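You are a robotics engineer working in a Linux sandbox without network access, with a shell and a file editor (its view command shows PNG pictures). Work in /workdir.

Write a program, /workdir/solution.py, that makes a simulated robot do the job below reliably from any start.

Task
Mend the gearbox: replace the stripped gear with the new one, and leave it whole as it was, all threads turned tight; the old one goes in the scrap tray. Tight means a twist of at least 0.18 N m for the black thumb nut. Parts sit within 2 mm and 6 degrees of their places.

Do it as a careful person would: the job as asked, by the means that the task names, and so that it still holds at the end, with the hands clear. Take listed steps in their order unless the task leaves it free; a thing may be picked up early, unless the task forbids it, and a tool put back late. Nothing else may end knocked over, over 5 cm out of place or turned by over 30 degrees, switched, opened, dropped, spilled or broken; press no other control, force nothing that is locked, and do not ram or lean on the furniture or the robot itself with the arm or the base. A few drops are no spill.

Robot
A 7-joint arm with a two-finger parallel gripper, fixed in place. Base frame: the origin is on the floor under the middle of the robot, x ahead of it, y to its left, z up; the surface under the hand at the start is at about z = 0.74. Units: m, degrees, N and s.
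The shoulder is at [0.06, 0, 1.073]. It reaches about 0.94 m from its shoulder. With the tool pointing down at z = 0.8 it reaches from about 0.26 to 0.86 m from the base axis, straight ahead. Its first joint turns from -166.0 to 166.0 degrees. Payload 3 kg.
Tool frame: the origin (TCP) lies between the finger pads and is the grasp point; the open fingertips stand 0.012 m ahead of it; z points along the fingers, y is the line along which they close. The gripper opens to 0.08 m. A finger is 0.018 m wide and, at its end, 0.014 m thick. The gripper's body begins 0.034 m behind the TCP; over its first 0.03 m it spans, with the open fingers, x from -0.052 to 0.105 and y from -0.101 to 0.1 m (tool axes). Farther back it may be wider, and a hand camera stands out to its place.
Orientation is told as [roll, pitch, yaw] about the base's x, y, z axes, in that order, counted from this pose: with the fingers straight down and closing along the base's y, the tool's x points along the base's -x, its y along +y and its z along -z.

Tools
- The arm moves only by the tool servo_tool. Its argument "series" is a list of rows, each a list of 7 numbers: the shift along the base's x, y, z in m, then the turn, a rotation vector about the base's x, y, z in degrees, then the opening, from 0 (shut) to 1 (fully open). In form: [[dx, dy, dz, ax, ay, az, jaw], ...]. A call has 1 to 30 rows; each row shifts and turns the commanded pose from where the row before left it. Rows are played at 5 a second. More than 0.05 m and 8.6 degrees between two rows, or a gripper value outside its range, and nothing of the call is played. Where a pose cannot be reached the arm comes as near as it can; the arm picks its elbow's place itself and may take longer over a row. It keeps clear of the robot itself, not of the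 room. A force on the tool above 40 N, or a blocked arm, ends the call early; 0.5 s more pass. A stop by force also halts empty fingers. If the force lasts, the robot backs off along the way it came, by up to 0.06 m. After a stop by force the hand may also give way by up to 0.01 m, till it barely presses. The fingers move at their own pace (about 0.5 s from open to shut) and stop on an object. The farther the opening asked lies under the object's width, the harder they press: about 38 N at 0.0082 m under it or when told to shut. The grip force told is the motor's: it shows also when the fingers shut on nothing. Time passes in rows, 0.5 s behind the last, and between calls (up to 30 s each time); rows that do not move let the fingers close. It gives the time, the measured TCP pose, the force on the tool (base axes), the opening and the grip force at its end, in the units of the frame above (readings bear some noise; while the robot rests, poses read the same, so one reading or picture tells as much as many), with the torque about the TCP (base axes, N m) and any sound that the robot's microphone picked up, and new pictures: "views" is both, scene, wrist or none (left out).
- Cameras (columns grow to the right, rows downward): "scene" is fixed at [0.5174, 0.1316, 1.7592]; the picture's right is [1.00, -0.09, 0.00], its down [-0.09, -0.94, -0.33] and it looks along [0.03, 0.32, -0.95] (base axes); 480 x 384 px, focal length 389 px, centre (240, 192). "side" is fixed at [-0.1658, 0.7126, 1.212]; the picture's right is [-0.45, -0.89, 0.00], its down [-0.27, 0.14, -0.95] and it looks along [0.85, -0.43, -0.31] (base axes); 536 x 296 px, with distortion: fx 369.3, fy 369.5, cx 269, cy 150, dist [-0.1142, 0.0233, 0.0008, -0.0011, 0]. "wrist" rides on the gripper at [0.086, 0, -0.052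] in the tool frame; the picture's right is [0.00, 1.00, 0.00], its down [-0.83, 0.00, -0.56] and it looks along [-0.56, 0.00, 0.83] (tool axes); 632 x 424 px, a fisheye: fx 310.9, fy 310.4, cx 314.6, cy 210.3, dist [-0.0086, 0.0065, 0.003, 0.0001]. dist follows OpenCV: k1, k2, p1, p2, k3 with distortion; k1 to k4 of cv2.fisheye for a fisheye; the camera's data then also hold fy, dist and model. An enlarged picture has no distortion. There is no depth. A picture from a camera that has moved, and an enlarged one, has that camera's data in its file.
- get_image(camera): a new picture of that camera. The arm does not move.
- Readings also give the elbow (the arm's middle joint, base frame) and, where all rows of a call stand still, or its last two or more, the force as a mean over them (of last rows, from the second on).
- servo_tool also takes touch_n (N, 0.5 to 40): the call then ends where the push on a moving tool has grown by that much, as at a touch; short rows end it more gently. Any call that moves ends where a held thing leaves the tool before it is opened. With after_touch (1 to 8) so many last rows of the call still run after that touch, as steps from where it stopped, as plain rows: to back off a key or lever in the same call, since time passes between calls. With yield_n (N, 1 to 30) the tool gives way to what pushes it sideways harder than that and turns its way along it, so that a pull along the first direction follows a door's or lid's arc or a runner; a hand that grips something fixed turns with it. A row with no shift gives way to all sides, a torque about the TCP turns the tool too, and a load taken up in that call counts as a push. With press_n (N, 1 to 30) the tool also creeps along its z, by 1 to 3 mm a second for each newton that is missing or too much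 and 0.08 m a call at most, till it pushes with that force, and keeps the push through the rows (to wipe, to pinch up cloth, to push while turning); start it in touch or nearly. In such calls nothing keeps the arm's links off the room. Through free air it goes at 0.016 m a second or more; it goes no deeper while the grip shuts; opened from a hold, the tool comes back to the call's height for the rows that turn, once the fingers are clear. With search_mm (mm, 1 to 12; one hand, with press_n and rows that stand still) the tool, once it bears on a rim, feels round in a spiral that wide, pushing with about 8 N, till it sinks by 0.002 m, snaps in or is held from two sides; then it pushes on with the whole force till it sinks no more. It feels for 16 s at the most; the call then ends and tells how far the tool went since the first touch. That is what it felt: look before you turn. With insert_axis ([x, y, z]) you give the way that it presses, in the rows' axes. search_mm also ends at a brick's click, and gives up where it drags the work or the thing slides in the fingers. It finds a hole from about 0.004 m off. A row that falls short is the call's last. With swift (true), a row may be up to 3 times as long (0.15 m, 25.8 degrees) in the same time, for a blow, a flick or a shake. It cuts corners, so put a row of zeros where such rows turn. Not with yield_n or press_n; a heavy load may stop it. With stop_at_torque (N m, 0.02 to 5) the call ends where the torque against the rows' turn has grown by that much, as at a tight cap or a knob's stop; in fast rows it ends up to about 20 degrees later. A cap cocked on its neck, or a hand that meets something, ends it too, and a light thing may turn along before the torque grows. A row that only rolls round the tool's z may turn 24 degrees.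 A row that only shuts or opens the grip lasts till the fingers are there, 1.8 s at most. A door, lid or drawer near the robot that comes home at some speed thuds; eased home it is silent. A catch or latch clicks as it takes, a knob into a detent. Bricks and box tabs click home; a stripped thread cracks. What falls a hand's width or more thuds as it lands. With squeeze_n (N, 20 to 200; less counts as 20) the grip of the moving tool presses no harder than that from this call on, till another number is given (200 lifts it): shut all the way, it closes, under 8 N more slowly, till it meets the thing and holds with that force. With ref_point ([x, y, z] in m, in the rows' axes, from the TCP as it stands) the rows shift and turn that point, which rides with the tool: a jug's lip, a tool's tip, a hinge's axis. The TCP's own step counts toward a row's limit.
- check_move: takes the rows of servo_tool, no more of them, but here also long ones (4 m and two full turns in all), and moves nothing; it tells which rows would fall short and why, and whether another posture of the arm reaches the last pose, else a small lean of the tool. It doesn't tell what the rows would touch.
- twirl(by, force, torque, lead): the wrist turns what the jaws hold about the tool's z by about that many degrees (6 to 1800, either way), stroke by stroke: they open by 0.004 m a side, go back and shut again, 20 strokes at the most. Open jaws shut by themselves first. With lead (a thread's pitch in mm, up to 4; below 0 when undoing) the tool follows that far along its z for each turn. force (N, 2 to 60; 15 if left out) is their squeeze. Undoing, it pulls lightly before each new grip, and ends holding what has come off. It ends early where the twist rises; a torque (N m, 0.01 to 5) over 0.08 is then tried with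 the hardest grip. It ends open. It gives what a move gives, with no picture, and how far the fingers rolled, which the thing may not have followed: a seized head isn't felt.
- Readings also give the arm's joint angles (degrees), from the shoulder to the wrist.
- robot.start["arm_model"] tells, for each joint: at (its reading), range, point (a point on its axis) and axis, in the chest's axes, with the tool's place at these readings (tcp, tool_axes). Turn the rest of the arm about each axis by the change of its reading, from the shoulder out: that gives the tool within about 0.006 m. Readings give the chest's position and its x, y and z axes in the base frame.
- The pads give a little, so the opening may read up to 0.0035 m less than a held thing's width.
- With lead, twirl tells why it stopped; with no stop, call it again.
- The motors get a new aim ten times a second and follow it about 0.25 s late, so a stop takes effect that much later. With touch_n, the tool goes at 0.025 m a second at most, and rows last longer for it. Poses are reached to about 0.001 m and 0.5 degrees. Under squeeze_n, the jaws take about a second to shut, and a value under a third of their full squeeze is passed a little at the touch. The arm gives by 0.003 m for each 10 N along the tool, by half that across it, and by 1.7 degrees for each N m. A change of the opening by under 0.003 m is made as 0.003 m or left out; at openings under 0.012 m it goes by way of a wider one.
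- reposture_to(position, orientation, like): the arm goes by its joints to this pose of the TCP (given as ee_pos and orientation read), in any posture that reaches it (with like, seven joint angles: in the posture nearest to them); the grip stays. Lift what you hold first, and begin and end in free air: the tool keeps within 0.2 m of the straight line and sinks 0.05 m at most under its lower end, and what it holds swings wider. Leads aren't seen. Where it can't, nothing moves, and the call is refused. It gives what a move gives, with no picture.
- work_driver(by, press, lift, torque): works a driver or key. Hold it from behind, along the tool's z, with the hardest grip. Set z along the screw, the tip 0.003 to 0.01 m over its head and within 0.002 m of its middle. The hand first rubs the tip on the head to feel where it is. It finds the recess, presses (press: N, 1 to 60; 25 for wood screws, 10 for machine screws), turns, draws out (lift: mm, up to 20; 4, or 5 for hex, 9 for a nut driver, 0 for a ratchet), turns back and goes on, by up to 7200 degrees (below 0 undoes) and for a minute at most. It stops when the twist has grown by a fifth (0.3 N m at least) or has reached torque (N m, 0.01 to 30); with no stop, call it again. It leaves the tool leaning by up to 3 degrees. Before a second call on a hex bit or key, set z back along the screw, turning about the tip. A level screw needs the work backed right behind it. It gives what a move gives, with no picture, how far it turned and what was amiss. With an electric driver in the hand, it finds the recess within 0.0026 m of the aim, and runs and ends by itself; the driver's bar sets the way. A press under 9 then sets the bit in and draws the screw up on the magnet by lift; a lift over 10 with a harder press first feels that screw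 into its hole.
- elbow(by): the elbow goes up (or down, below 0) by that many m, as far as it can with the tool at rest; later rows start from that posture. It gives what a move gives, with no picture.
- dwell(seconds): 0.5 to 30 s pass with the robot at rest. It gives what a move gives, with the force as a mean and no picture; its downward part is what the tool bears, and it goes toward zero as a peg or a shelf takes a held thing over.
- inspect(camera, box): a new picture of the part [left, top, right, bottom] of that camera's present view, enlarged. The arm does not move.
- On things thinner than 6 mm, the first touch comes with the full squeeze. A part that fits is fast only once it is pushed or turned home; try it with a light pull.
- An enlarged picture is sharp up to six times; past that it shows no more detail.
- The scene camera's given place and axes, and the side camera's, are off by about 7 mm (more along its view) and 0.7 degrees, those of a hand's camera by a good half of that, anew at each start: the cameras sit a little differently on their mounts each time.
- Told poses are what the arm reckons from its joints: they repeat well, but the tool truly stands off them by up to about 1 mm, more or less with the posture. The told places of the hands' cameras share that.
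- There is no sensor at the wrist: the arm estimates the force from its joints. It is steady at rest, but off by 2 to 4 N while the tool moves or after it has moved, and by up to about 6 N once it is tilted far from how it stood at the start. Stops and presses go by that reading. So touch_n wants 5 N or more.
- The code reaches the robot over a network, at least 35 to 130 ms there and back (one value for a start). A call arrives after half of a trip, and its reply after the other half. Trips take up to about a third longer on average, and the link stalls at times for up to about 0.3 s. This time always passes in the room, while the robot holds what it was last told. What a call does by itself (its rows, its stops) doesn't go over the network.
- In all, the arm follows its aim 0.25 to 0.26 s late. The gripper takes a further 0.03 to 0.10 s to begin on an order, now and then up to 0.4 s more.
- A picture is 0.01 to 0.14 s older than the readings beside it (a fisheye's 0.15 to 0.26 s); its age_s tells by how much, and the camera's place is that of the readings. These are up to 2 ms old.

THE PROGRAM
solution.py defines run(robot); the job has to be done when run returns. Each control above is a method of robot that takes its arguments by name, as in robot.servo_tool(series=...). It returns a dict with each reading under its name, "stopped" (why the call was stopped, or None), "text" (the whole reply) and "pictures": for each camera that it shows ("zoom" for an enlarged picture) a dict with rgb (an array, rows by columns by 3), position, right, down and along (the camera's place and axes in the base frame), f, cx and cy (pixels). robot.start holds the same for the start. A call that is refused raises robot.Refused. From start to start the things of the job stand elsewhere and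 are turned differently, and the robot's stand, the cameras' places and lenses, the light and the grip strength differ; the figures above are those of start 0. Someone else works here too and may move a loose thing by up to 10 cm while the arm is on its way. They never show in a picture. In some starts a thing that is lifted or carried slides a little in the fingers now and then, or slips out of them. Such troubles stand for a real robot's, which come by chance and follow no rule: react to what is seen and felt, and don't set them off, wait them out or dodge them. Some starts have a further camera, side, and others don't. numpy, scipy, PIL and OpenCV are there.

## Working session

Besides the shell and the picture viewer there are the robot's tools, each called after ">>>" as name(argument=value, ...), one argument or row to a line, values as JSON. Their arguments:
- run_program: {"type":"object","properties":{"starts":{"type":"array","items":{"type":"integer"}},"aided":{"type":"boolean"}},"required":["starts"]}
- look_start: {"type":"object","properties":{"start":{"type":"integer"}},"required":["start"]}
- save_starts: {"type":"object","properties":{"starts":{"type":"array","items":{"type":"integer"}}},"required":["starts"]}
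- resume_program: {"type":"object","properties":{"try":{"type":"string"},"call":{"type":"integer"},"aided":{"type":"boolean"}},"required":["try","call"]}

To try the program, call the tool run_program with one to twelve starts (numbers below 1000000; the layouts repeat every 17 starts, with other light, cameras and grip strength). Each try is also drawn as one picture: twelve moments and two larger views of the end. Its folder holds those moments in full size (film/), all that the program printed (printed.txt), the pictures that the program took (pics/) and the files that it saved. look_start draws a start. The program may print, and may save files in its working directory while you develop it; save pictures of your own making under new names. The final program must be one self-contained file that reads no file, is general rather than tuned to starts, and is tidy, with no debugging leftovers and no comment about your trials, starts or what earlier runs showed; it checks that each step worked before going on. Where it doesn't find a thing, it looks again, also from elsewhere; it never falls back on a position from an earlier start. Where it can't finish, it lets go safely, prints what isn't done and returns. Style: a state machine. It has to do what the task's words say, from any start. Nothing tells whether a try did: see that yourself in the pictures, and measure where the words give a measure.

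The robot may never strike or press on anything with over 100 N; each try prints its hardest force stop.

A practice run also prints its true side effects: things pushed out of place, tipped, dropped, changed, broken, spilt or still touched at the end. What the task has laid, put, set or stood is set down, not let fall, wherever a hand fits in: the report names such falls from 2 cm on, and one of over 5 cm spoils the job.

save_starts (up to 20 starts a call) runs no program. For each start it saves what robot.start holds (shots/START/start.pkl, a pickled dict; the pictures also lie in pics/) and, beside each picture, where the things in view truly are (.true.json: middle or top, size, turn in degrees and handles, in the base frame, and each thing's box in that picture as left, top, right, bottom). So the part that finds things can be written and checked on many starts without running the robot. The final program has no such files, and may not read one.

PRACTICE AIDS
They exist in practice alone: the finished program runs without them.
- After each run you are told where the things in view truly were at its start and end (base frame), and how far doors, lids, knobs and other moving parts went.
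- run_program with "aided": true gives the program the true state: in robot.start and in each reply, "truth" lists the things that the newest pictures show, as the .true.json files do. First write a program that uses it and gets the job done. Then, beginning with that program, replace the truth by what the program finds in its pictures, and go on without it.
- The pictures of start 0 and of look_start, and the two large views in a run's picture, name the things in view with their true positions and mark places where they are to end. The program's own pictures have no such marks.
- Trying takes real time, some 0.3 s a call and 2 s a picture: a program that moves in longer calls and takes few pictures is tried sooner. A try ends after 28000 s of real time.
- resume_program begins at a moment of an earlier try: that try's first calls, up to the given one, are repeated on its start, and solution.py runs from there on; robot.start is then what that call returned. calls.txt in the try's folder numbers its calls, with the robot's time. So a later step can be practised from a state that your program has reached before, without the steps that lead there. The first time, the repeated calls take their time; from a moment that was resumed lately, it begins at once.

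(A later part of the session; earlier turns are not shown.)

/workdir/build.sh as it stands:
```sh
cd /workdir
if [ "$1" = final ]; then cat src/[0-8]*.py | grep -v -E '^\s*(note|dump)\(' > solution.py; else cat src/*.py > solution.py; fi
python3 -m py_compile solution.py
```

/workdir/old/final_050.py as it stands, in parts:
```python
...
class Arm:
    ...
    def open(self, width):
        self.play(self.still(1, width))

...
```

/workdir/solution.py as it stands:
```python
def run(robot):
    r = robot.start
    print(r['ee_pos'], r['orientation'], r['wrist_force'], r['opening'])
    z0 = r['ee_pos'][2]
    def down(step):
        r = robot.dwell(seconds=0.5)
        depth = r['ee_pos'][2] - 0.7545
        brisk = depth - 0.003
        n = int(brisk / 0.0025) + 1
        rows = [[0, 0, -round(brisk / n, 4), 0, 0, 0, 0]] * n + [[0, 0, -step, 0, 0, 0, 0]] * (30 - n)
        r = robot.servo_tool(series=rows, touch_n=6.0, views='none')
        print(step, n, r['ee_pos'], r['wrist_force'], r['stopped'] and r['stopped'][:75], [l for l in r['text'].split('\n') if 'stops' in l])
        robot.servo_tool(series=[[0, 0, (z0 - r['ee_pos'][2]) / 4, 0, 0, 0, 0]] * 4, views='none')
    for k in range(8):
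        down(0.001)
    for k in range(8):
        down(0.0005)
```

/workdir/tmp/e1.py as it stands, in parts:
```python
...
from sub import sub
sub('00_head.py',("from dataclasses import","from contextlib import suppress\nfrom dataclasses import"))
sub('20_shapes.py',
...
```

```bash
cd /workdir && sh build.sh final && awk 'length>120' solution.py; python3 tmp/unused.py; wc -l solution.py; cat src/56_site.py src/58_sight.py | grep -v -E '^\s*(note|dump)\('
```

```text
unused in is_yellow {'bright'}
unused in is_orange {'bright'}
unused in is_red {'bright'}
unused in is_blue {'bright'}
2040 solution.py


# ---------------------------------------------------------------------------------- the workplace

class Workplace:
    """What is known of the gearbox, of the bench round it and of the things on both."""

    def __init__(self):
        self.nuts, self.plate, self.double, self.spacer, self.old, self.new, self.tray = make_parts()
        self.things = [*self.nuts, self.plate, self.double, self.spacer, self.old, self.new, self.tray]
        self.box = self.bench = None
        self.chart = self.clutter = self.furniture = None

    def set_gearbox(self, box):
        self.box, self.bench = box, box.shifted(-PLATE_SEAT * UP)
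        for part in self.things:
            part.pose = part.seat = box @ Pose([part.seat_at[0] * MM, 0, part.seat_at[1] * MM])

    def others(self, part):
        """The other things whose places are known."""
        return [thing for thing in self.things if thing is not part and thing.place not in (HELD, LOST)]

    @property
    def fixtures(self):
        return [(self.box, body) for body in [BOARD, BASE, *LIPS, *UPRIGHTS]]

    def terrain(self, without=None):
        bodies = [body for thing in self.others(without) for body in thing.bodies]
        return Terrain(self.chart, self.clutter, self.fixtures + bodies)

    def solids(self, without):
        return self.fixtures + [solid for thing in self.others(without) for solid in thing.solids]

    def screens(self, part):
        """What may stand between a camera and a part."""
        return [(self.box, body) for body in UPRIGHTS] + [
            (other.pose, body) for other in self.others(part) if other.place == SEATED for body in other.shape.solids]

    # reading a chart

    def enter(self, chart):
        self.chart = chart
        self.locate()
        known = [self.covered([(thing.pose, thing.bulk)], 0.008) for thing in self.things if thing.place == LOOSE]
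        self.clutter = chart.clutter(np.any([self.gearbox_cells(BOARD)] + known, 0))
        if self.furniture is None:
            self.furniture = ndimage.binary_dilation(self.clutter > 0, iterations=3)

    def covered(self, bodies, margin):
        return np.any([self.chart.covered(pose, body, margin) for pose, body in bodies], 0)

    def gearbox_cells(self, *more):
        return self.covered([(self.box, body) for body in [*SUPERSTRUCTURE, *more]], 0.005)

    def patches(self, thing):
        """Patches of a thing's colour, with how ill their size fits it if it stands upright."""
        ignored = np.zeros_like(self.chart.seen)
        if thing.colour in (is_dark, is_beige):
            ignored = self.gearbox_cells() | self.furniture
        return [(pose, max(abs(side - size) / (0.008 + 0.2 * size) for side, size in zip(sides, thing.size)))
                for pose, *sides in self.chart.patches(thing.colour, thing.shape.height / 2, ignored)]

    def locate(self):
        """Gives each thing on the bench the patch of its colour and size nearest to where it was."""
        sought = [thing for thing in self.things if thing.place == LOOSE
                  or (thing.place == LOST and (thing is self.tray or self.furniture is None))]
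        pairs = [(apart(pose.origin, thing.pose.origin) + 0.05 * misfit, thing, pose)
                 for thing in sought for pose, misfit in self.patches(thing) if misfit < 1.3]
        for thing in sought:
            thing.place = LOST
        for _, thing, pose in sorted(pairs, key=lambda pair: pair[0]):
            taken = any(apart(other.pose.origin, pose.origin) < 0.01
                        for other in sought if other.place == LOOSE and other.colour == thing.colour)
            if thing.place == LOST and not taken:
                if thing is self.tray and self.old.place == SCRAPPED:
                    self.old.pose = self.old.pose.shifted(pose.origin - thing.pose.origin)
                unmoved = thing.is_round and apart(pose.origin, thing.pose.origin) < 0.008
                thing.place, thing.pose = LOOSE, thing.pose if unmoved else pose

    def likely_spots(self, part):
        """Where to look for a missing part: at patches of its colour, and where a chart would not show it."""
        last = Pose.level([*part.middle[:2], self.bench.origin[2]], part.pose.yaw)
        alike = [other for other in self.others(part) if other.colour == part.colour and other.place != SEATED]
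        patches = [(pose, misfit) for pose, misfit in self.patches(part) if misfit < 4.0
                   and all(other.bulk.gap(other.pose.local(pose.origin) / MM) > 2.0 for other in alike)]
        patches = sorted(patches, key=lambda patch: apart(patch[0].origin, last.origin) + 0.1 * patch[1])[:4]
        hidden = [self.bench @ Pose([x, y, 0]) for x, y in product((-0.07, 0.0, 0.07), (-0.022, 0.022))]
        hidden.sort(key=lambda pose: apart(pose.origin, last.origin))
        return ([pose for pose, misfit in patches if misfit < 1.3] + [last]
                + [pose for pose, misfit in patches if misfit >= 1.3] + hidden)

    def take_note(self, part, pose):
        """Tells from its pose where a part has got to."""
        part.pose = pose
        middle, height = part.middle, self.bench.local(pose(part.hull))[:, 2].min()
        self.clutter[self.covered(part.bodies, 0.014) & ~self.furniture] = 0.0
        level = part.toppled(pose.tilt) < 8.0
        raised = middle[2] - part.seat(part.centre)[2]
        on_pin = level and apart(middle, part.seat.origin) < 3.0 * MM
        if on_pin and part in self.nuts and 2.5 * MM < raised < THREAD_LENGTH + 3.0 * MM:
            part.place, part.twist, part.unscrewed = SEATED, 0.0, min(raised, THREAD_LENGTH)
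            part.pose = part.seat.shifted(part.unscrewed * UP)
        elif on_pin and abs(raised) <= 2.5 * MM and (part.is_round or abs(wrap(pose.yaw - part.seat.yaw)) < 5.0):
            part.place, part.pose, part.unscrewed = SEATED, part.seat, 0.0
        elif part is self.old and self.in_tray(middle):
            part.place = SCRAPPED
        elif level and height < 2.5 * MM and self.terrain(without=part).room_at(middle) > part.size[1] / 2:
            part.place, part.pose = LOOSE, Pose.level([*middle[:2], self.bench.origin[2]], pose.yaw)
        else:
            part.place = ASTRAY

    def in_tray(self, point):
        local = self.tray.pose.local(point) / MM
        return self.tray.place == LOOSE and TRAY_BODY.gap(local) < -15.0 and local[2] < TRAY_BODY.high + 4.0

    def bar(self, spot, radius=0.02):
        """Notes that something unknown stands at a spot."""
        self.clutter[np.linalg.norm(self.chart.points - spot, axis=-1) < radius] = 0.03


# ---------------------------------------------------------------------------------- looking at parts

GOOD_FIT = 0.45
CLEAR_FIT = 0.72                # for the tray, whose plain outline half fits even when it has been moved


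class Sight:
    """Measures things with the camera on the hand."""

    def __init__(self, arm, site, hand):
        self.arm, self.site, self.hand = arm, site, hand

    def screens(self, part):
        screens = self.arm.finger_screens() + self.site.screens(part)
        if self.hand.part not in (None, part):
            screens += [(self.hand.pose, body) for body in self.hand.part.shape.solids]
        return screens

    def calibrate(self, views, fits, height=None):
        """Fits the camera's seat and the gearbox to all views together; `height` is the plate's, if it was felt."""
        rows = np.concatenate([np.hstack([np.eye(3), -view.told.axes]) for view in views] + [0.1 * np.eye(6)[3:]])
        wanted = np.concatenate([fit.pose.origin for fit in fits] + [np.zeros(3)])
        if height is not None:
            rows, wanted = np.vstack([rows, 100 * np.eye(6)[2]]), np.append(wanted, 100 * height)
        solution = np.linalg.lstsq(rows, wanted, rcond=None)[0]
        fit = refine(views, CLOSED_TOP, Pose.level(solution[:3], fits[-1].pose.yaw),
                     [0.003, 0.003, 0.003 * (height is None), 0, 0, 1], np.array([2, 1.5, 1, 0.7, 0.5, 0.5]) * MM,
                     mount=np.append(solution[3:], np.zeros(3)), mount_spread=[0.005] * 3 + [0.5] * 3)
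        if fit.quality < GOOD_FIT:
            raise Trouble("the views of the gearbox do not agree")
        self.arm.mount = fit.mount
        return fit.pose

    def look_at(self, part, reach, give=0.0, least=GOOD_FIT):
        """Measures a thing that stands level near where it is thought to be; tells whether it is there."""
        site, screens = self.site, self.screens(part)
        view = self.arm.close_up(part.middle, 0.575 * part.size[0] + reach + 0.004)
        halves = (0, 180) if part is site.plate and part.place == LOOSE else (0,)
        coarseness = (0.7 if part.is_round else 1.2 if part is site.plate else 2.5) * MM
        skews = [0.0] if part.is_round else steps(8.0, 1.5)
        spread = [0.004 - give, 0.004 - give, give, 0, 0, 0 if part.is_round else 2]
        fits = [match(view, part.shape, [part.pose.moved([0, 0, 0, 0, 0, half + skew]) for skew in skews],
                      level_shifts(reach, coarseness), spread, screens, coarseness) for half in halves]
        fit = max(fits, key=lambda fit: fit.quality)
        if fit.quality > least:
            part.pose = fit.pose
        return fit.quality > least

    def look_in_hand(self):
        """Measures how the carried part sits between the fingers; tells whether it was made out."""
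        hand, part, tool = self.hand, self.hand.part, self.arm.tool
        hand.check_hold()
        view = self.arm.close_up(hand.pose(part.centre), part.size[0] / 2 + 0.012)
        tilts = steps(12.0, 4.0) if part.is_round else steps(8.0, 1.0)
        poses = [tool @ Pose(axes=turn([0, tilt, 0])) @ hand.held for tilt in tilts]
        shifts = grid(tool.axes[:, 0], steps(0.01, 0.7 * MM), tool.axes[:, 2], steps(0.01, 0.7 * MM))
        spread = [0.004, 0.001, 0.004, 0.7, 4.0, 0 if part.is_round else 0.7]
        fit = match(view, part.shape, poses, shifts, spread, self.screens(part))
        seen = tool.inverse() @ fit.pose
        if fit.quality < GOOD_FIT:
            return False
        if part.is_round:
            axis = seen.axes[:, 2]
            across = unit(np.cross(NORTH, axis))
            seen.axes = np.column_stack([across, np.cross(axis, across), axis])
        hand.held = seen
        return True

    def viewpoints(self, point, distance):
        """Three poses of the tool that show a point from all round; for a far point they lean towards it."""
        azimuth = self.arm.azimuth(point)
        for lean in (0.0, 10.0, 20.0, 30.0, 40.0):
            slant = Pose(point, turn(-lean * heading(azimuth + 90)))
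            rolls = ROLL_MIDDLE + (120.0 - lean) * np.array([-1, 0, 1])
            poses = [slant @ tool_pose(distance * UP, azimuth - roll) for roll in rolls]
            if not any(self.arm.overreach(pose) for pose in poses):
                return poses if self.arm.roll < ROLL_MIDDLE else poses[::-1]
        raise Trouble("the place is out of reach")

    def examine(self, part, spot, reach=0.03):
        """Looks for a part near a spot on the bench, however it may lie; gives the best fit."""
        site = self.site
        terrain = site.terrain()
        pile = terrain.tops_near(spot.origin + level_shifts(reach + 0.01, 0.01)).max()
        point, views = spot.origin + (0.01 + min(pile, 0.05) / 2) * UP, []
        for pose in self.viewpoints(point, 0.06 + part.size[0] / 2):
            self.hand.hover(self.hand.drawn_in(pose, terrain), 0.0, jaw=FULL_OPENING)
            views.append(self.arm.close_up(point, part.size[0] / 2 + reach + 0.015))
        masks = [site.chart.mask(view, part.colour) for view in views]
        fit = find_part(views, masks, part, spot, reach, min(pile, 0.07), site.solids(part), site.screens(part))
        return fit


def find_part(views, masks, part, spot, reach, pile, solids, screens):
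    """Tries all ways in which a part can lie near a spot, on the bench or on things up to `pile` high."""
    shape, cell = part.shape.smooth, np.clip(part.size[0] / 25, 1.0 * MM, 2.0 * MM)
    poses = [pose.shifted(spot.origin) for pose in part.ways_to_lie(spot.yaw)]
    first, last = np.array([-reach, -reach, -2.0 * MM]), np.array([reach, reach, pile + 4.0 * MM])
    extent = np.concatenate([pose(part.hull) for pose in poses])
    volume = Volume(views, masks, extent.min(0) + first - 2 * cell, extent.max(0) + last + 2 * cell, cell)
    volume.colour[within(volume.points, solids)] = -2.0
    tries = []
    for pose in poses:
        shift, score = volume.best_shift(shape, part.core, pose, first, last)
        tries.append((score, pose.shifted(shift)))
    tries.sort(key=lambda pair: -pair[0])
    spread = [0.003, 0.003, 0.003, 8.0, 8.0, 0 if part.is_round else 3.0]
    reaches = np.array([1.5, 1.0, 0.7, 0.5, 0.5]) * cell
    fits = [refine(views, shape, pose, spread, reaches, screens) for _, pose in tries[:6]]
    for fit in fits:
        colour = np.mean([sample(mask, view.project(fit.pose(part.core))[None]) for view, mask in zip(views, masks)])
        if colour < 0.3 or within(fit.pose(part.hull), solids, 2.0).mean() > 0.08:
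            fit.quality = 0.0
    return max(fits, key=lambda fit: fit.quality * sum(
        shape.evidence(shape.outline(fit.pose, view.camera.origin, screens)) for view in views))
```

View /workdir/runs/053_start3005/film.png

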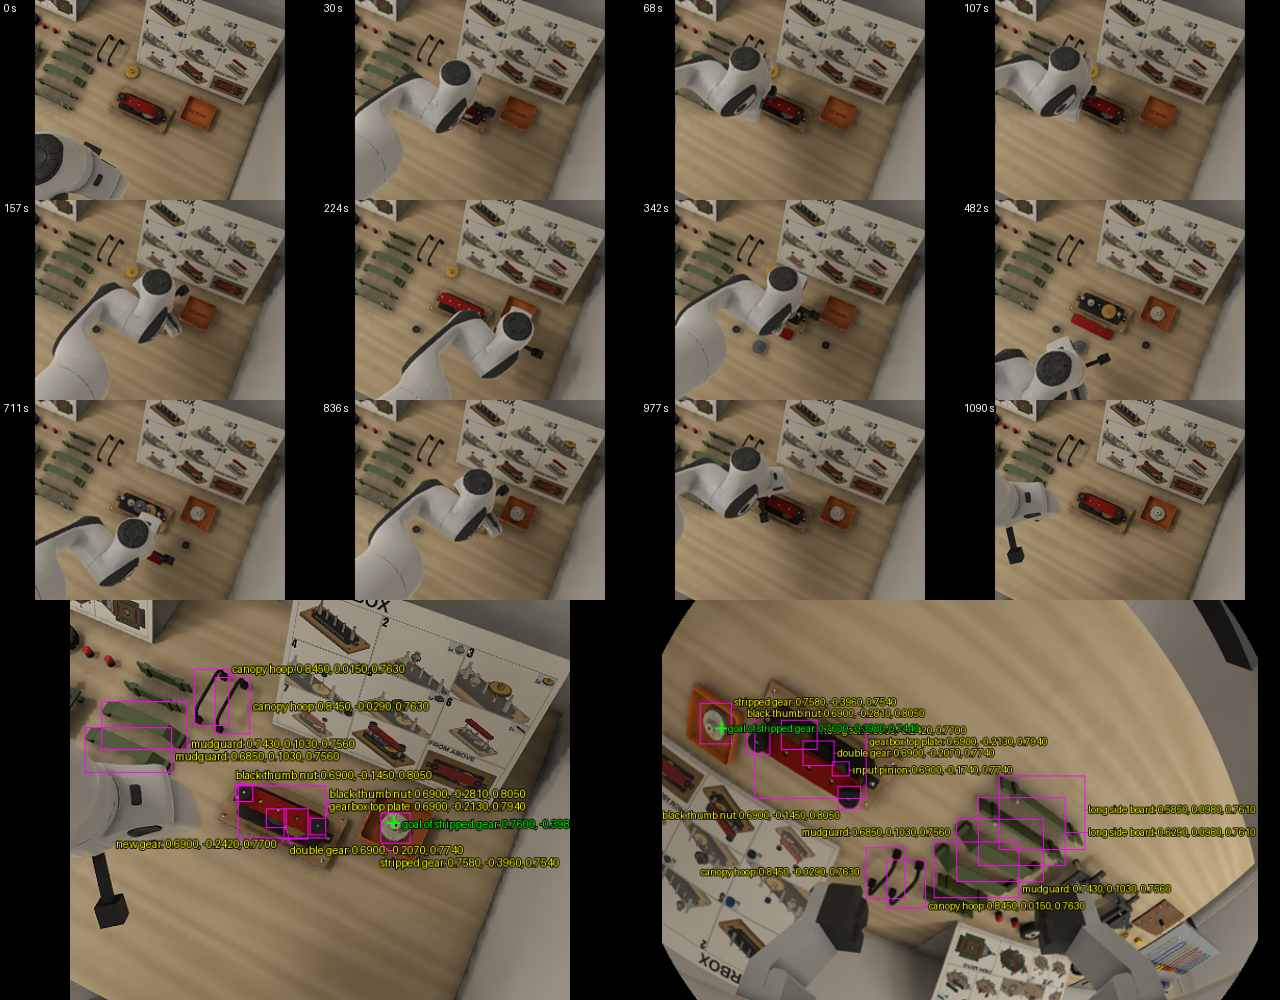

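```bash
cd /workdir && cat src/10_view.py src/20_shapes.py src/30_fit.py src/40_bench.py | grep -v -E '^\s*(note|dump)\('
```

```text
# ---------------------------------------------------------------------------------- pictures

class View:
    """One picture with its camera; `mount` is how the camera truly sits against its told place."""

    def __init__(self, picture, mount=np.zeros(6)):
        self.lens = {key: picture.get(key) for key in ("f", "fy", "cx", "cy", "dist", "model")}
        self.rgb = np.asarray(picture["rgb"])
        axes = np.column_stack([picture[key] for key in ("right", "down", "along")])
        self.told = Pose(picture["position"], Rotation.from_matrix(axes).as_matrix())
        self.camera = self.told.moved(mount)
        self.smoothed = {}

    def project(self, points, camera=None):
        x, y, z = np.moveaxis((camera or self.camera).local(points), -1, 0)
        lens, k = self.lens, self.lens["dist"]
        if lens["model"] == "fisheye":
            radius = np.hypot(x, y) + 1e-9
            angle = np.arctan2(radius, z)
            scale = angle * np.polyval([*k[::-1], 1.0], angle ** 2) / radius
        else:
            scale = 1.0 / np.maximum(z, 1e-4)
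            if k is not None:
                square = np.minimum((x * x + y * y) * scale ** 2, 2.0)
                scale = scale * np.polyval([k[4], k[1], k[0], 1.0], square)
        return np.stack([lens["cx"] + lens["f"] * scale * x - 0.5,
                         lens["cy"] + (lens["fy"] or lens["f"]) * scale * y - 0.5], -1)

    def shows(self, pixels, margin=2.0):
        size = np.array(self.rgb.shape[1::-1])
        return np.all((pixels > margin) & (pixels < size - 1 - margin), -1)

    def pixels_per_metre(self, point):
        return self.lens["f"] / np.linalg.norm(point - self.camera.origin)

    def shades(self, blur):
        """The smoothed logarithm of the colours, and the slope in it that is mere grain."""
        blur = round(blur, 1)
        if blur not in self.smoothed:
            shades = np.log(cv2.GaussianBlur(self.rgb.astype(np.float32), (0, 0), blur) + 12.0)
            grain = np.median(np.linalg.norm(np.diff(shades[::3], axis=1), axis=-1))
            self.smoothed[blur] = shades, 3.0 * float(grain) + 0.012 / blur
        return self.smoothed[blur]

    def edge_directions(self, blur):
        """Per pixel the direction across an edge, as a doubled angle; its length tells how clear it is."""
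        fine = max(0.8, 0.6 * blur)
        shades, grain = self.shades(fine)
        gx, gy = (cv2.Sobel(shades, cv2.CV_32F, dx, 1 - dx) / 8 for dx in (1, 0))
        xx, xy, yy = (gx * gx).sum(-1), (gx * gy).sum(-1), (gy * gy).sum(-1)
        directions = np.dstack([xx - yy, 2 * xy]) / (xx + yy + grain ** 2)[..., None]
        return cv2.GaussianBlur(directions, (0, 0), 0.6 * blur)


def sample(image, pixels):
    """The image at a two-dimensional array of pixel places; zero outside."""
    return cv2.remap(image, pixels.astype(np.float32), None, cv2.INTER_LINEAR)


# ---------------------------------------------------------------------------------- shapes

@dataclass(frozen=True)
class Prism:
    """An upright body in millimetres: a disc of this radius, drawn out by `stretch` each way."""
    radius: float
    low: float
    high: float
    x: float = 0.0
    y: float = 0.0
    stretch: tuple = (0.0, 0.0)

    def gap(self, points):
        """Level distance of points (in mm) from the outline; below zero inside."""
        beyond = np.abs(points[..., :2] - [self.x, self.y]) - self.stretch
        inside = np.minimum(beyond.max(-1), 0)
        return np.linalg.norm(np.maximum(beyond, 0), axis=-1) + inside - self.radius

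    def hides(self, points, eye):
        """Whether the lines from points to the eye (all in mm) pass through the body."""
        rays = eye - points
        ends = (np.array([self.low + 0.1, self.high - 0.1]) - points[:, 2:]) / (rays[:, 2:] + 1e-9)
        first, last = np.clip(np.sort(ends, 1), 0, 1).T
        nearest = np.sum(([self.x, self.y] - points[:, :2]) * rays[:, :2], 1) / (np.sum(rays[:, :2] ** 2, 1) + 1e-9)
        parts = np.column_stack([np.clip(nearest, first, last), np.linspace(first, last, 5).T])
        return (last > first) & np.any(self.gap(points[:, None] + parts[..., None] * rays[:, None]) < -0.1, 1)

    def rim(self, height, spacing):
        """Short segments round the outline at a height."""
        quarter = np.linspace(0, np.pi / 2, max(3, int(1.6 * self.radius / spacing)) + 1)
        corners = []
        for k, sign in enumerate([(1, 1), (-1, 1), (-1, -1), (1, -1)]):
            angle = quarter + k * np.pi / 2
            arc = self.radius * np.column_stack([np.cos(angle), np.sin(angle)])
            corners.append(arc + np.multiply(sign, self.stretch) + [self.x, self.y])
        return ring(np.concatenate(corners), height, spacing)

    def flanks(self, eye, spacing):
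        """Short segments along the two lines where a round body ends as seen from the eye."""
        towards = eye[:2] - [self.x, self.y]
        if any(self.stretch) or np.linalg.norm(towards) < 1.2 * self.radius:
            return np.zeros((0, 2, 3))
        swing = np.degrees(np.arccos(self.radius / np.linalg.norm(towards)))
        feet = [self.radius * heading(bearing(towards) + s) + [self.x, self.y, 0] for s in (swing, -swing)]
        return np.concatenate([line(foot + self.low * UP, foot + self.high * UP, spacing) for foot in feet])


def within(points, bodies, depth=0.0):
    """Which points lie at least so many millimetres deep in any of the bodies, given as (pose, prism)."""
    found = np.zeros(points.shape[:-1], bool)
    for pose, body in bodies:
        local = pose.local(points) / MM
        found |= (body.gap(local) < -depth) & (body.low + depth < local[..., 2]) & (local[..., 2] < body.high - depth)
    return found


def line(start, end, spacing):
    count = int(np.ceil(np.linalg.norm(end - start) / spacing - 1e-6))
    points = np.linspace(start, end, count + 1)
    return np.stack([points[:-1], points[1:]], 1)


def ring(corners, height, spacing):
    corners = np.column_stack([corners, np.full(len(corners), height)])
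    return np.concatenate([line(a, b, spacing) for a, b in zip(corners, np.roll(corners, -1, 0))])


def toothed(count, wheel, face):
    """Segments round the teeth on one face of a wheel, and down their tips."""
    angles = (np.arange(count)[:, None] + [-0.36, -0.12, 0.12, 0.36]).ravel() * 2 * np.pi / count
    radii = wheel.radius + np.tile([0.0, 2.25, 2.25, 0.0], count)
    corners = radii[:, None] * np.column_stack([np.cos(angles), np.sin(angles)])
    tips = [line(np.append(tip, wheel.low), np.append(tip, wheel.high), 3.0) for tip in corners[radii > wheel.radius]]
    return np.concatenate([ring(corners, face, 5.0)] + tips)


class Shape:
    """The edges of a thing, in millimetres from the middle of its underside."""

    def __init__(self, bodies, holes=(), spacing=1.0, edgeless=()):
        self.bodies, self.solids, self.spacing = list(bodies), [*bodies, *edgeless], spacing
        rims = [body.rim(z, spacing) for body in bodies for z in (body.low, body.high)]
        self.edges = np.concatenate(rims + [hole.rim(hole.high, spacing / 2) for hole in holes])
        self.height = max(body.high for body in self.solids) * MM
        self.smooth = self
        self.lying_tilt = 90.0          # how it rests when it has fallen over

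    def edges_facing(self, eye):
        return np.concatenate([self.edges] + [body.flanks(eye, self.spacing) for body in self.bodies])

    def outline(self, pose, eye, screens=()):
        """The segments seen from the eye, in the thing's frame (m); screens are (pose, prism) in the way."""
        own_eye = pose.local(eye) / MM
        segments = self.edges_facing(own_eye)
        middles = segments.mean(1)
        hidden = np.any([body.hides(middles, own_eye) for body in self.solids], 0)
        for frame, body in screens:
            hidden |= body.hides(frame.local(pose(middles * MM)) / MM, frame.local(eye) / MM)
        return segments[~hidden] * MM

    def evidence(self, outline):
        """How much a match of this outline counts, against one with more or fewer of the edges in sight."""
        return float(np.sqrt(len(outline) / (0.75 * len(self.edges))))


class Gear(Shape):
    """A hub on a toothed wheel; `hub` has the hub's edges alone, `smooth` takes the wheels for plain discs."""

    def __init__(self, hub, wheel, teeth, pinions=()):
        holes = [bore(hub.high + 0.1), bore(-0.1)]
        super().__init__([hub], holes, edgeless=[wheel, *pinions])
        self.teeth, self.wheel = teeth, wheel
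        self.lying_tilt = 180.0 - bearing([wheel.radius + 1.4 - hub.radius, hub.high - wheel.high])
        self.faces = [toothed(teeth, wheel, face) for face in (wheel.low, wheel.high)]
        self.hub = Shape([hub], holes, edgeless=[wheel, *pinions])
        self.smooth = Shape([hub] + [replace(disc, radius=disc.radius + 1.4) for disc in (wheel, *pinions)], holes, 1.5)

    def edges_facing(self, eye):
        return np.concatenate([super().edges_facing(eye), self.faces[int(eye[2] > self.wheel.low)]])


def bore(height, x=0.0, radius=3.3):
    return Prism(radius, 0.0, height, x)


# Places along the gearbox's plate, from its middle.
STUDS = (-68.0, 68.0)
SHAFTS = PINION_SHAFT, DOUBLE_SHAFT, OUTPUT_SHAFT = -39.0, -5.0, 29.6

PLATE_BODY = Prism(12.0, 0.0, 8.0, stretch=(66.0, 5.0))
SHAFT_HOLES = [bore(8.0, x, 3.6) for x in SHAFTS]
PLATE = Shape([PLATE_BODY], SHAFT_HOLES + [bore(8.0, x, 3.6) for x in STUDS], spacing=2.0)
CLOSED_TOP = Shape([PLATE_BODY] + [Prism(12.6, 11.0, 22.0, x) for x in STUDS],
                   SHAFT_HOLES + [bore(22.0, x) for x in STUDS], spacing=2.0)
NUT = Shape([Prism(12.6, 3.0, 14.0), Prism(8.5, 0.0, 3.0)], [bore(14.0), bore(-0.1)])
SPACER = Shape([Prism(6.8, 0.0, 8.8)], [bore(z, radius=3.15) for z in (8.9, -0.1)], spacing=0.7)
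GEAR = Gear(Prism(7.9, 8.0, 19.9), Prism(23.75, 0.0, 8.0), 50)
DOUBLE = Gear(Prism(7.9, 15.0, 28.9), Prism(20.75, 9.0, 15.0), 44, [Prism(8.5, 0.0, 9.0)])
TRAY_BODY = Prism(6.0, 0.0, 22.0, stretch=(45.5, 40.5))
TRAY = Shape([], [TRAY_BODY], spacing=6.0, edgeless=[TRAY_BODY])
TRAY_FLOOR = replace(TRAY_BODY, high=4.0)
TRAY_WALLS = ([Prism(2.0, 0.0, 22.0, x=x, stretch=(0.0, 44.5)) for x in (-49.5, 49.5)]
              + [Prism(2.0, 0.0, 22.0, y=y, stretch=(49.5, 0.0)) for y in (-44.5, 44.5)])

# What stays on the gearbox all along, from the middle of its plate's underside.
SHAFT_TOP, STUD_TOP = 6.0, 18.0
BOARD, BASE = Prism(1.0, -50.0, -38.0, stretch=(105.0, 48.0)), Prism(8.0, -38.0, -30.0, stretch=(84.0, 24.0))
LIPS = [Prism(2.0, -30.0, -25.0, y=y, stretch=(70.0, 0.0)) for y in (-30.0, 30.0)]
UPRIGHTS = ([Prism(3.0, -30.0, SHAFT_TOP, x) for x in SHAFTS] + [Prism(3.0, 0.0, STUD_TOP, x) for x in STUDS]
            + [Prism(6.0, -30.0, 0.0, x) for x in STUDS]
            + [Prism(8.0, -30.0, -1.0, PINION_SHAFT), Prism(12.0, -22.0, -14.0, PINION_SHAFT)])
SUPERSTRUCTURE = [replace(BASE, high=-22.0), Prism(17.0, -22.0, 8.0, stretch=(64.0, 0.0)),
                  *(Prism(13.0, 8.0, 22.0, x) for x in STUDS)]

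# ---------------------------------------------------------------------------------- fitting shapes

def edge_headings(view, segments):
    """The directions across segments in a picture, as doubled angles."""
    along = unit(np.diff(view.project(segments), axis=1)[:, 0])
    return np.column_stack([along[:, 1] ** 2 - along[:, 0] ** 2, -2 * along[:, 0] * along[:, 1]])


def seek(view, shape, poses, shifts, coarseness, screens=()):
    """The best of these poses, each tried at all shifts (base axes)."""
    directions = view.edge_directions(max(1.0, coarseness * view.pixels_per_metre(poses[0].origin)))
    best = (-1.0, poses[0])
    for pose in poses:
        segments = pose(shape.outline(pose, view.camera.origin, screens))
        if len(segments) < 10:
            continue
        found = sample(directions, view.project(segments.mean(1) + shifts[:, None]))
        scores = np.einsum("snk,nk->s", found, edge_headings(view, segments)) / len(segments)
        k = int(np.argmax(scores))
        if scores[k] > best[0]:
            best = (float(scores[k]), pose.shifted(shifts[k]))
    return best[1]


def nearest_edges(view, ends, reach, blur):
    """For segments in pixels: their normals, how far along these an edge lies, and how clear it is."""
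    shades, grain = view.shades(blur)
    middles, span = ends.mean(1), ends[:, 1] - ends[:, 0]
    normals = unit(span)[:, ::-1] * [1, -1]
    step = max(0.5, blur / 2)
    offsets = steps(2.5 * reach + 2 * step, step)
    places = middles[:, None] + offsets[:, None] * normals[:, None]
    profile = np.mean([sample(shades, places + part * span[:, None]) for part in (-0.3, 0.0, 0.3)], 0)
    slope = np.linalg.norm(np.gradient(profile, step, axis=1), axis=-1)
    before, here, after = slope[:, :-2], slope[:, 1:-1], slope[:, 2:]
    clearness = here ** 2 / (here ** 2 + grain ** 2) * ((here >= before) & (here > after))
    merit = clearness * here ** 0.25 * np.exp(-0.5 * (offsets[1:-1] / reach) ** 2)
    rows, best = np.arange(len(ends)), merit.argmax(1)
    before, here, after = before[rows, best], here[rows, best], after[rows, best]
    fraction = np.clip((after - before) / (2 * (2 * here - before - after) + 1e-9), -0.5, 0.5)
    inside = view.shows(places[:, 0]) & view.shows(places[:, -1])
    return normals, offsets[best + 1] + fraction * step, clearness[rows, best] * inside, inside


@dataclass
class Fit:
    pose: Pose
    quality: float
    mount: np.ndarray = field(default_factory=lambda: np.zeros(6))


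def refine(views, shape, pose, spread, reaches, screens=(), mount=None, mount_spread=np.zeros(6)):
    """Draws the shape's edges onto those of the pictures.

    `spread` tells how far the pose may give in its own six freedoms, `reaches` how far from the
    outline an edge is looked for in each round. With `mount` the camera's seat is fitted as well.
    """
    spreads = np.concatenate([spread, mount_spread])
    free = np.flatnonzero(spreads)
    state = np.concatenate([np.zeros(6), np.zeros(6) if mount is None else mount])

    def camera(view, values):
        return view.camera if mount is None else view.told.moved(values[6:])

    def pixels(view, points, values):
        return view.project(pose.moved(values[:6])(points), camera(view, values))

    quality = 0.0
    for reach in reaches:
        slopes, misses, weights, agreeing = [], [], [], []
        for view in views:
            scale = view.pixels_per_metre(pose.origin)
            segments = shape.outline(pose.moved(state[:6]), camera(view, state).origin, screens)
            if len(segments) < 10:
                return Fit(pose, 0.0)
            width = max(1.0, reach * scale)
            normals, offsets, clearness, inside = nearest_edges(
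                view, pixels(view, segments, state), width, np.clip(0.15 * MM * scale, 0.8, 2.0))
            middles = segments.mean(1)
            now = pixels(view, middles, state)
            moves = [pixels(view, middles, state + 1e-3 * spreads * (np.arange(12) == k)) - now for k in free]
            slopes.append(1e3 * np.einsum("knd,nd->nk", moves, normals) / width)
            misses.append(offsets / width)
            weights.append(clearness)
            close = np.abs(offsets) < width
            agreeing.append((clearness * close)[inside])
        slopes, misses, weights = (np.concatenate(part) for part in (slopes, misses, weights))
        change = np.zeros(len(free))
        for _ in range(4):
            trust = weights / (1 + (2 * (misses - slopes @ change)) ** 2)
            change = np.linalg.solve((slopes.T * trust) @ slopes + np.eye(len(free)),
                                     slopes.T @ (trust * misses) - state[free] / spreads[free])
        state[free] += change * spreads[free]
        agreeing = np.concatenate(agreeing)
        quality = float(agreeing.sum() / max(len(agreeing), 0.5 * len(misses)))
    return Fit(pose.moved(state[:6]), quality, state[6:])


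def match(view, shape, poses, shifts, spread, screens=(), coarseness=0.7 * MM):
    """Finds a shape near the given poses: a coarse search, then its edges, then a gear's teeth."""
    reaches = np.array([1.2, 0.8, 0.5, 0.4, 0.4]) * coarseness
    if not isinstance(shape, Gear):
        return refine([view], shape, seek(view, shape, poses, shifts, coarseness, screens), spread, reaches, screens)
    fits = []
    for rough, blur in [(shape.smooth, 1.6 * MM), (shape.hub, 0.7 * MM), (shape.smooth, 0.9 * MM)]:
        hub = refine([view], shape.hub, seek(view, rough, poses, shifts, blur, screens), spread, reaches, screens)
        fits.append(match_teeth(view, shape, hub.pose, spread, screens))
        if fits[-1].quality > 0.78:
            break
    return max(fits, key=lambda fit: fit.quality)


def match_teeth(view, gear, pose, spread, screens):
    """A hub tells its distance and tilt only roughly; the teeth round it tell them well."""
    top, (ahead, across, _) = Pose([0, 0, gear.height]), pose.axes.T
    if spread[2]:
        nudges = np.multiply.outer(steps(0.011, 0.5 * MM), unit(pose(top.origin) - view.camera.origin))
    else:
        nudges = grid(ahead, steps(1.5 * MM, 0.3 * MM), across, steps(1.5 * MM, 0.3 * MM))
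    poses = [pose @ top @ Pose(axes=turn([0, tilt, 0]) @ turn([0, 0, spin])) @ top.inverse()
             for tilt in steps(1.5 * spread[4], 1.5) for spin in np.arange(7) * 360.0 / 7 / gear.teeth]
    pose = seek(view, gear, poses, nudges, 0.3 * MM, screens)
    return refine([view], gear, pose, [*spread[:5], 3.0], np.array([0.6, 0.4, 0.3, 0.3]) * MM, screens)


def fit_top(view, guess, reach):
    """The closed gearbox's top near a guess, whichever way round it stands."""
    step = max(1.5 * MM, reach / 14)
    fits = [match(view, CLOSED_TOP, [guess.moved([0, 0, 0, 0, 0, half + a]) for a in steps(8, 2)],
                  level_shifts(reach, step), [0.01, 0.01, 0.01, 1, 1, 2], coarseness=step) for half in (0, 180)]
    return max(fits, key=lambda fit: fit.quality)


class Volume:
    """What several views show along the lines through a block of space, for trying a shape all over it."""

    def __init__(self, views, masks, low, high, cell):
        self.views, self.low, self.cell = views, low, cell
        size = np.ceil((high - low) / cell).astype(int)[::-1] + 1
        self.points = low + cell * np.moveaxis(np.indices(size)[::-1], 0, -1)
        self.edges, self.colour = [], np.zeros(size, np.float32)
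        for view, mask in zip(views, masks):
            pixels = view.project(self.points).reshape(-1, size[2], 2)
            directions = view.edge_directions(max(1.0, cell * view.pixels_per_metre((low + high) / 2)))
            self.edges.append([sample(directions[..., k].copy(), pixels).reshape(size) for k in (0, 1)])
            self.colour += sample(mask, pixels).reshape(size) / len(views)

    def windows(self, points, counts):
        for corner in np.round((points - self.low) / self.cell).astype(int):
            yield tuple(slice(first, first + count) for first, count in zip(corner[::-1], counts[::-1]))

    def best_shift(self, shape, core, pose, first, last):
        """The shift between two corners at which the shape's edges and its core's colour fit best, and how well."""
        counts = ((last - first) / self.cell).astype(int)
        score = 0.25 * np.mean([self.colour[window] for window in self.windows(pose(core) + first, counts)], 0)
        for view, (cosine, sine) in zip(self.views, self.edges):
            outline = pose(shape.outline(pose, view.camera.origin))
            segments = outline[::int(np.ceil(self.cell / MM / shape.spacing))]
            weights = edge_headings(view, segments) * shape.evidence(outline) / len(segments) / len(self.views)
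            for window, (a, b) in zip(self.windows(segments.mean(1) + first, counts), weights.tolist()):
                score += a * cosine[window] + b * sine[window]
        index = np.unravel_index(np.argmax(score), score.shape)
        return first + self.cell * np.array(index[::-1]), float(score[index])

# ---------------------------------------------------------------------------------- the bench from above

BENCH_HEIGHT = 0.74
WALL_HEIGHT = 1.0
PLATE_SEAT = 0.050                      # the plate's underside over the bench


def tints_of(colours):
    """Redness, yellowness and brightness."""
    red, green, blue = np.moveaxis(np.log(np.asarray(colours, np.float32) + 8.0), -1, 0)
    return np.dstack([red - green, green - blue, green])


def red_bars(view, shoulder):
    """Level poses of what may be the gearbox's red plate in a wide picture, with their misfits."""
    cell, height = 0.003, BENCH_HEIGHT + PLATE_SEAT + 0.008
    axis = steps(0.95, cell)
    points = (grid(NORTH, axis, EAST, axis) + [*shoulder[:2], height]).reshape(len(axis), len(axis), 3)
    pixels = view.project(points)
    seen = view.shows(pixels) & (view.camera.local(points)[..., 2] > 0.1)
    if seen.sum() < 100:
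        return []
    redness = tints_of(sample(view.rgb, pixels))[..., 0]
    redness -= np.median(redness[seen])
    bars = []
    for level in (0.45, 0.65, 0.85):
        labels, count = ndimage.label(ndimage.binary_closing(seen & (redness > level)))
        for k in np.flatnonzero(np.bincount(labels.ravel(), minlength=count + 1)[1:] > 150):
            spots = points[labels == k + 1][:, :2]
            middle, sides, angle = cv2.minAreaRect(spots.astype(np.float32))
            misfit = abs(max(sides) - 0.135) / 0.035 + abs(min(sides) - 0.036) / 0.02
            if misfit < 1.8:
                yaw = angle + (0.0 if sides[0] > sides[1] else 90.0)
                bars.append((misfit, Pose.level([*middle, height - 0.008], yaw)))
    return bars


class Chart:
    """The bench round the gearbox from above: redness, yellowness and brightness against bare wood."""

    CELL = 0.002
    AXIS = steps(0.44, CELL)

    def __init__(self, frame):
        self.frame = frame
        size = len(self.AXIS)
        self.points = frame(grid(NORTH, self.AXIS, EAST, self.AXIS)).reshape(size, size, 3)
        self.tints = np.zeros((size, size, 3), np.float32)
        self.seen = np.zeros((size, size), bool)
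        self.eyes = self.points + 9.0 * UP
        self.wood = np.zeros(3)

    def add(self, view):
        """Enters a wrist picture."""
        pixels, rays = view.project(self.points), view.camera.local(self.points)
        shown = view.shows(pixels) & (unit(rays)[..., 2] > 0.45) & (rays[..., 1] < 0.2 * rays[..., 2])
        tints = tints_of(cv2.GaussianBlur(sample(cv2.GaussianBlur(view.rgb, (0, 0), 0.8), pixels), (0, 0), 0.7))
        x, y, _ = np.moveaxis(self.points - view.camera.origin, -1, 0)
        self.wood = np.median(tints[shown & (np.hypot(x, y) < 0.35)], 0)
        tints -= self.wood
        terms = np.dstack([np.ones_like(x), x, y, x * x, x * y, y * y])
        for slack in (1.0, 0.7, 0.6):
            bare = shown & np.all(np.abs(tints) < slack * np.array([0.08, 0.1, 0.4]), -1)
            tints -= terms @ np.linalg.lstsq(terms[bare][::5], tints[bare][::5], rcond=None)[0]
        nearer = shown & (np.linalg.norm(rays, axis=-1) < np.linalg.norm(self.points - self.eyes, axis=-1))
        self.tints[nearer], self.eyes[nearer] = tints[nearer], view.camera.origin
        self.seen |= nearer

    def mask(self, view, colour):
        """Where another picture of the same camera shows a colour."""
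        tints = tints_of(cv2.GaussianBlur(view.rgb, (0, 0), 2.0)) - self.wood
        return colour(*np.moveaxis(tints, -1, 0)).astype(np.float32)

    def raised(self, height):
        """For each cell, the point at this height over the bench that the camera saw in its place."""
        rays = self.eyes - self.points
        return self.points + rays * (height / rays[..., 2:])

    def covered(self, pose, body, margin):
        """The cells that a body hides."""
        hidden = np.zeros_like(self.seen)
        for height in np.linspace(body.low, body.high, 3) * MM + pose.origin[2] - self.frame.origin[2]:
            hidden |= body.gap(pose.local(self.raised(height)) / MM) < margin / MM
        return hidden

    def patches(self, colour, height, ignored):
        """Patches of a colour as (level pose on the bench, length, width), taking them to be this high."""
        mask = ndimage.binary_closing(colour(*np.moveaxis(self.tints, -1, 0)) & self.seen & ~ignored)
        labels, count = ndimage.label(ndimage.binary_opening(ndimage.binary_fill_holes(mask), iterations=2))
        raised, found = self.raised(height), []
        for k in range(1, count + 1):
            middle, sides, angle = cv2.minAreaRect(raised[labels == k][:, :2].astype(np.float32))
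            yaw = angle + (0.0 if sides[0] > sides[1] else 90.0)
            found.append((Pose.level([*middle, self.frame.origin[2]], yaw), max(sides), min(sides)))
        return found

    def clutter(self, known):
        """Heights for all that is neither bare bench nor among the known cells.

        Small things count as low. Wide and pale things shut off all behind them: near the gearbox
        that is its leaflet, which leans back; far to either side it is a wall.
        """
        red, yellow, bright = np.moveaxis(ndimage.median_filter(self.tints, (3, 3, 1)), -1, 0)
        pale = ndimage.binary_opening((yellow < -0.1) & (bright > -0.6) & ~known, iterations=2)
        odd = (np.abs(red) > 0.1) | (np.abs(yellow) > 0.13) | (bright < -0.7)
        odd = ndimage.binary_opening(odd & ~known, np.ones((2, 2))) | pale
        labels, _ = ndimage.label(ndimage.binary_closing(odd, iterations=2))
        wide = np.flatnonzero(np.bincount(labels[pale], minlength=1) * self.CELL ** 2 > 0.004)
        tall = self.shadow(np.isin(labels, wide[wide > 0]) & pale)
        slopes = np.minimum(0.005 + 2.0 * self.CELL * ndimage.distance_transform_edt(tall), 0.28)
        heights = np.where(np.abs(self.AXIS) > 0.34, WALL_HEIGHT, slopes) * tall
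        return np.maximum(heights, 0.045 * (odd & ~tall)).astype(np.float32)

    def shadow(self, cells):
        """These cells and all that lie behind them, as seen from the middle."""
        middle = len(self.AXIS) // 2
        nearer = [np.round(middle + scale * self.AXIS / self.CELL).astype(int) for scale in np.linspace(0.2, 1.0, 100)]
        return np.any([cells[np.ix_(index, index)] for index in nearer], 0)


class Terrain:
    """How high things stand on the bench, for keeping the hand clear of them."""

    MARGINS = (0.002, 0.008, 0.016)

    def __init__(self, chart, clutter, bodies):
        self.frame = chart.frame
        self.heights = clutter.copy()
        for pose, body in bodies:
            top = pose.origin[2] + body.high * MM - self.frame.origin[2]
            inside = body.gap(pose.local(chart.points) / MM) < 0
            self.heights[inside] = np.maximum(self.heights[inside], top)
        self.room = ndimage.distance_transform_edt(chart.seen & (self.heights == 0)) * Chart.CELL
        self.widened = [cv2.dilate(self.heights, cv2.getStructuringElement(
            cv2.MORPH_ELLIPSE, (2 * round(margin / Chart.CELL) + 1,) * 2)) for margin in self.MARGINS]

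    def cells(self, points):
        local = self.frame.local(points)
        index = np.clip(np.round((local[..., :2] - Chart.AXIS[0]) / Chart.CELL), 0, len(Chart.AXIS) - 1).astype(int)
        return (index[..., 1], index[..., 0]), local[..., 2]

    def crowding(self, points):
        """A cost that grows as points come near things, and steeply as they run into them or the bench."""
        cells, height = self.cells(points)
        depths = [np.max((tops[cells] + margin - height) * (tops[cells] > 0))
                  for tops, margin in zip(self.widened, self.MARGINS)]
        depths[0] = max(depths[0], 1.0 * MM - height.min())
        return float(np.clip(depths, 0, [1.0, 0.01, 0.01]) @ [4000.0, 600.0, 150.0])

    def tops_near(self, points):
        return self.widened[-1][self.cells(points)[0]]

    def lift_needed(self, points, least):
        """How much higher points have to be to pass over things, and at `least` so high over the bench."""
        tops = self.tops_near(points)
        floor = np.maximum(np.where(tops < WALL_HEIGHT, tops, 0.0) + 0.008, least)
        return float(np.max(floor + self.frame.origin[2] - points[:, 2]))

    def near_wall(self, points):
        return self.tops_near(points).max() >= WALL_HEIGHT

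    def room_at(self, points):
        return self.room[self.cells(points)[0]]
```

```bash
cd /workdir && grep -n -B3 -A2 'dump("examine"' src/58_sight.py | cut -c1-140 && python3 - <<'E'
import re, glob
p='src/58_sight.py'; s=open(p).read()
s=re.sub(r'        fit = (find_part\(views, masks, part, spot, reach, min\(pile, 0\.07\), site\.solids\(part\), site\.screens\(part\)\))\n(?:\s*(?:dump|note)\(.*\n)+        return fit\n', r'        return \1\n', s)
open(p,'w').write(s)
for f in sorted(glob.glob('src/[0-8]*.py')):
    s=open(f).read().strip('\n')+'\n'
    if not f.endswith('00_head.py'): s='\n\n'+s
    open(f,'w').write(s)
E
sh build.sh final && diff solution.py old/final_050.py; awk 'length>120' solution.py; python3 tmp/unused.py; grep -n -i -E "open\(|pickle|import |truth|debug|todo|trial|start [0-9]" solution.py | grep -v "arm.open\|def open\|self.open"; python3 -m pyflakes solution.py 2>&1 | head; python3 -m pycodestyle --max-line-length=120 solution.py 2>&1 | head
```

```text
96-        masks = [site.chart.mask(view, part.colour) for view in views]
97-        fit = find_part(views, masks, part, spot, reach, min(pile, 0.07), site.solids(part), site.screens(part))
98-        note("examine", part.name, site.box.local(spot.origin), site.box.local(fit.pose(part.centre)), "tilt", fit.pose.tilt, fit.quality
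99:        dump("examine", views=views, wood=site.chart.wood, shape=part.name, spot=spot, reach=reach, pile=pile, fit=fit, box=site.box, scr
100-        return fit
101-
338d337
< 
503d501
< 
668a667
> 
889c888
<     def regrip(self, width, angle, **options):
---
>     def regrip(self, width, angle):
892c891
<         self.play_freely(self.still(1, width) + turning + self.still(1, width) + self.still(1, 0.0), **options)
---
>         self.play_freely(self.still(1, width) + turning + self.still(1, width) + self.still(1, 0.0))
951d949
< 
1197c1195
< CARRY_SQUEEZE, TURN_SQUEEZE, HARD_SQUEEZE = 32.0, 36.0, 45.0
---
> CARRY_SQUEEZE, UNDO_SQUEEZE, TIGHTEN_SQUEEZE = 32.0, 45.0, 36.0
1564c1562,1563
<         return find_part(views, masks, part, spot, reach, min(pile, 0.07), site.solids(part), site.screens(part))
---
>         fit = find_part(views, masks, part, spot, reach, min(pile, 0.07), site.solids(part), site.screens(part))
>         return fit
1841c1840
<         self.grip_nut(nut, STROKE_ENDS[1], HARD_SQUEEZE)
---
>         self.grip_nut(nut, STROKE_ENDS[1], UNDO_SQUEEZE)
2009c2008
<         self.grip_nut(nut, STROKE_ENDS[0], TURN_SQUEEZE)
---
>         self.grip_nut(nut, STROKE_ENDS[0], TIGHTEN_SQUEEZE)
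2024c2023
<             arm.regrip(nut.width + PLAY, arm.roll - start, squeeze_n=TURN_SQUEEZE if len(twists) < 5 else HARD_SQUEEZE)
---
>             arm.regrip(nut.width + PLAY, arm.roll - start)
unused in is_yellow {'bright'}
unused in is_orange {'bright'}
unused in is_red {'bright'}
unused in is_blue {'bright'}
5:from contextlib import suppress
6:from dataclasses import dataclass, field, replace
7:from functools import cached_property
8:from itertools import permutations, product
10:import cv2
11:import numpy as np
12:from scipy import ndimage
13:from scipy.spatial.transform import Rotation
python3.13: No module named pyflakes
python3.13: No module named pycodestyle
```

```bash
cd /workdir && cp solution.py old/final_061.py && cp -r src old/src_061 && md5sum solution.py
```

```text
552ffc36f3e1273a0e11bc7e0f085a00  solution.py
```

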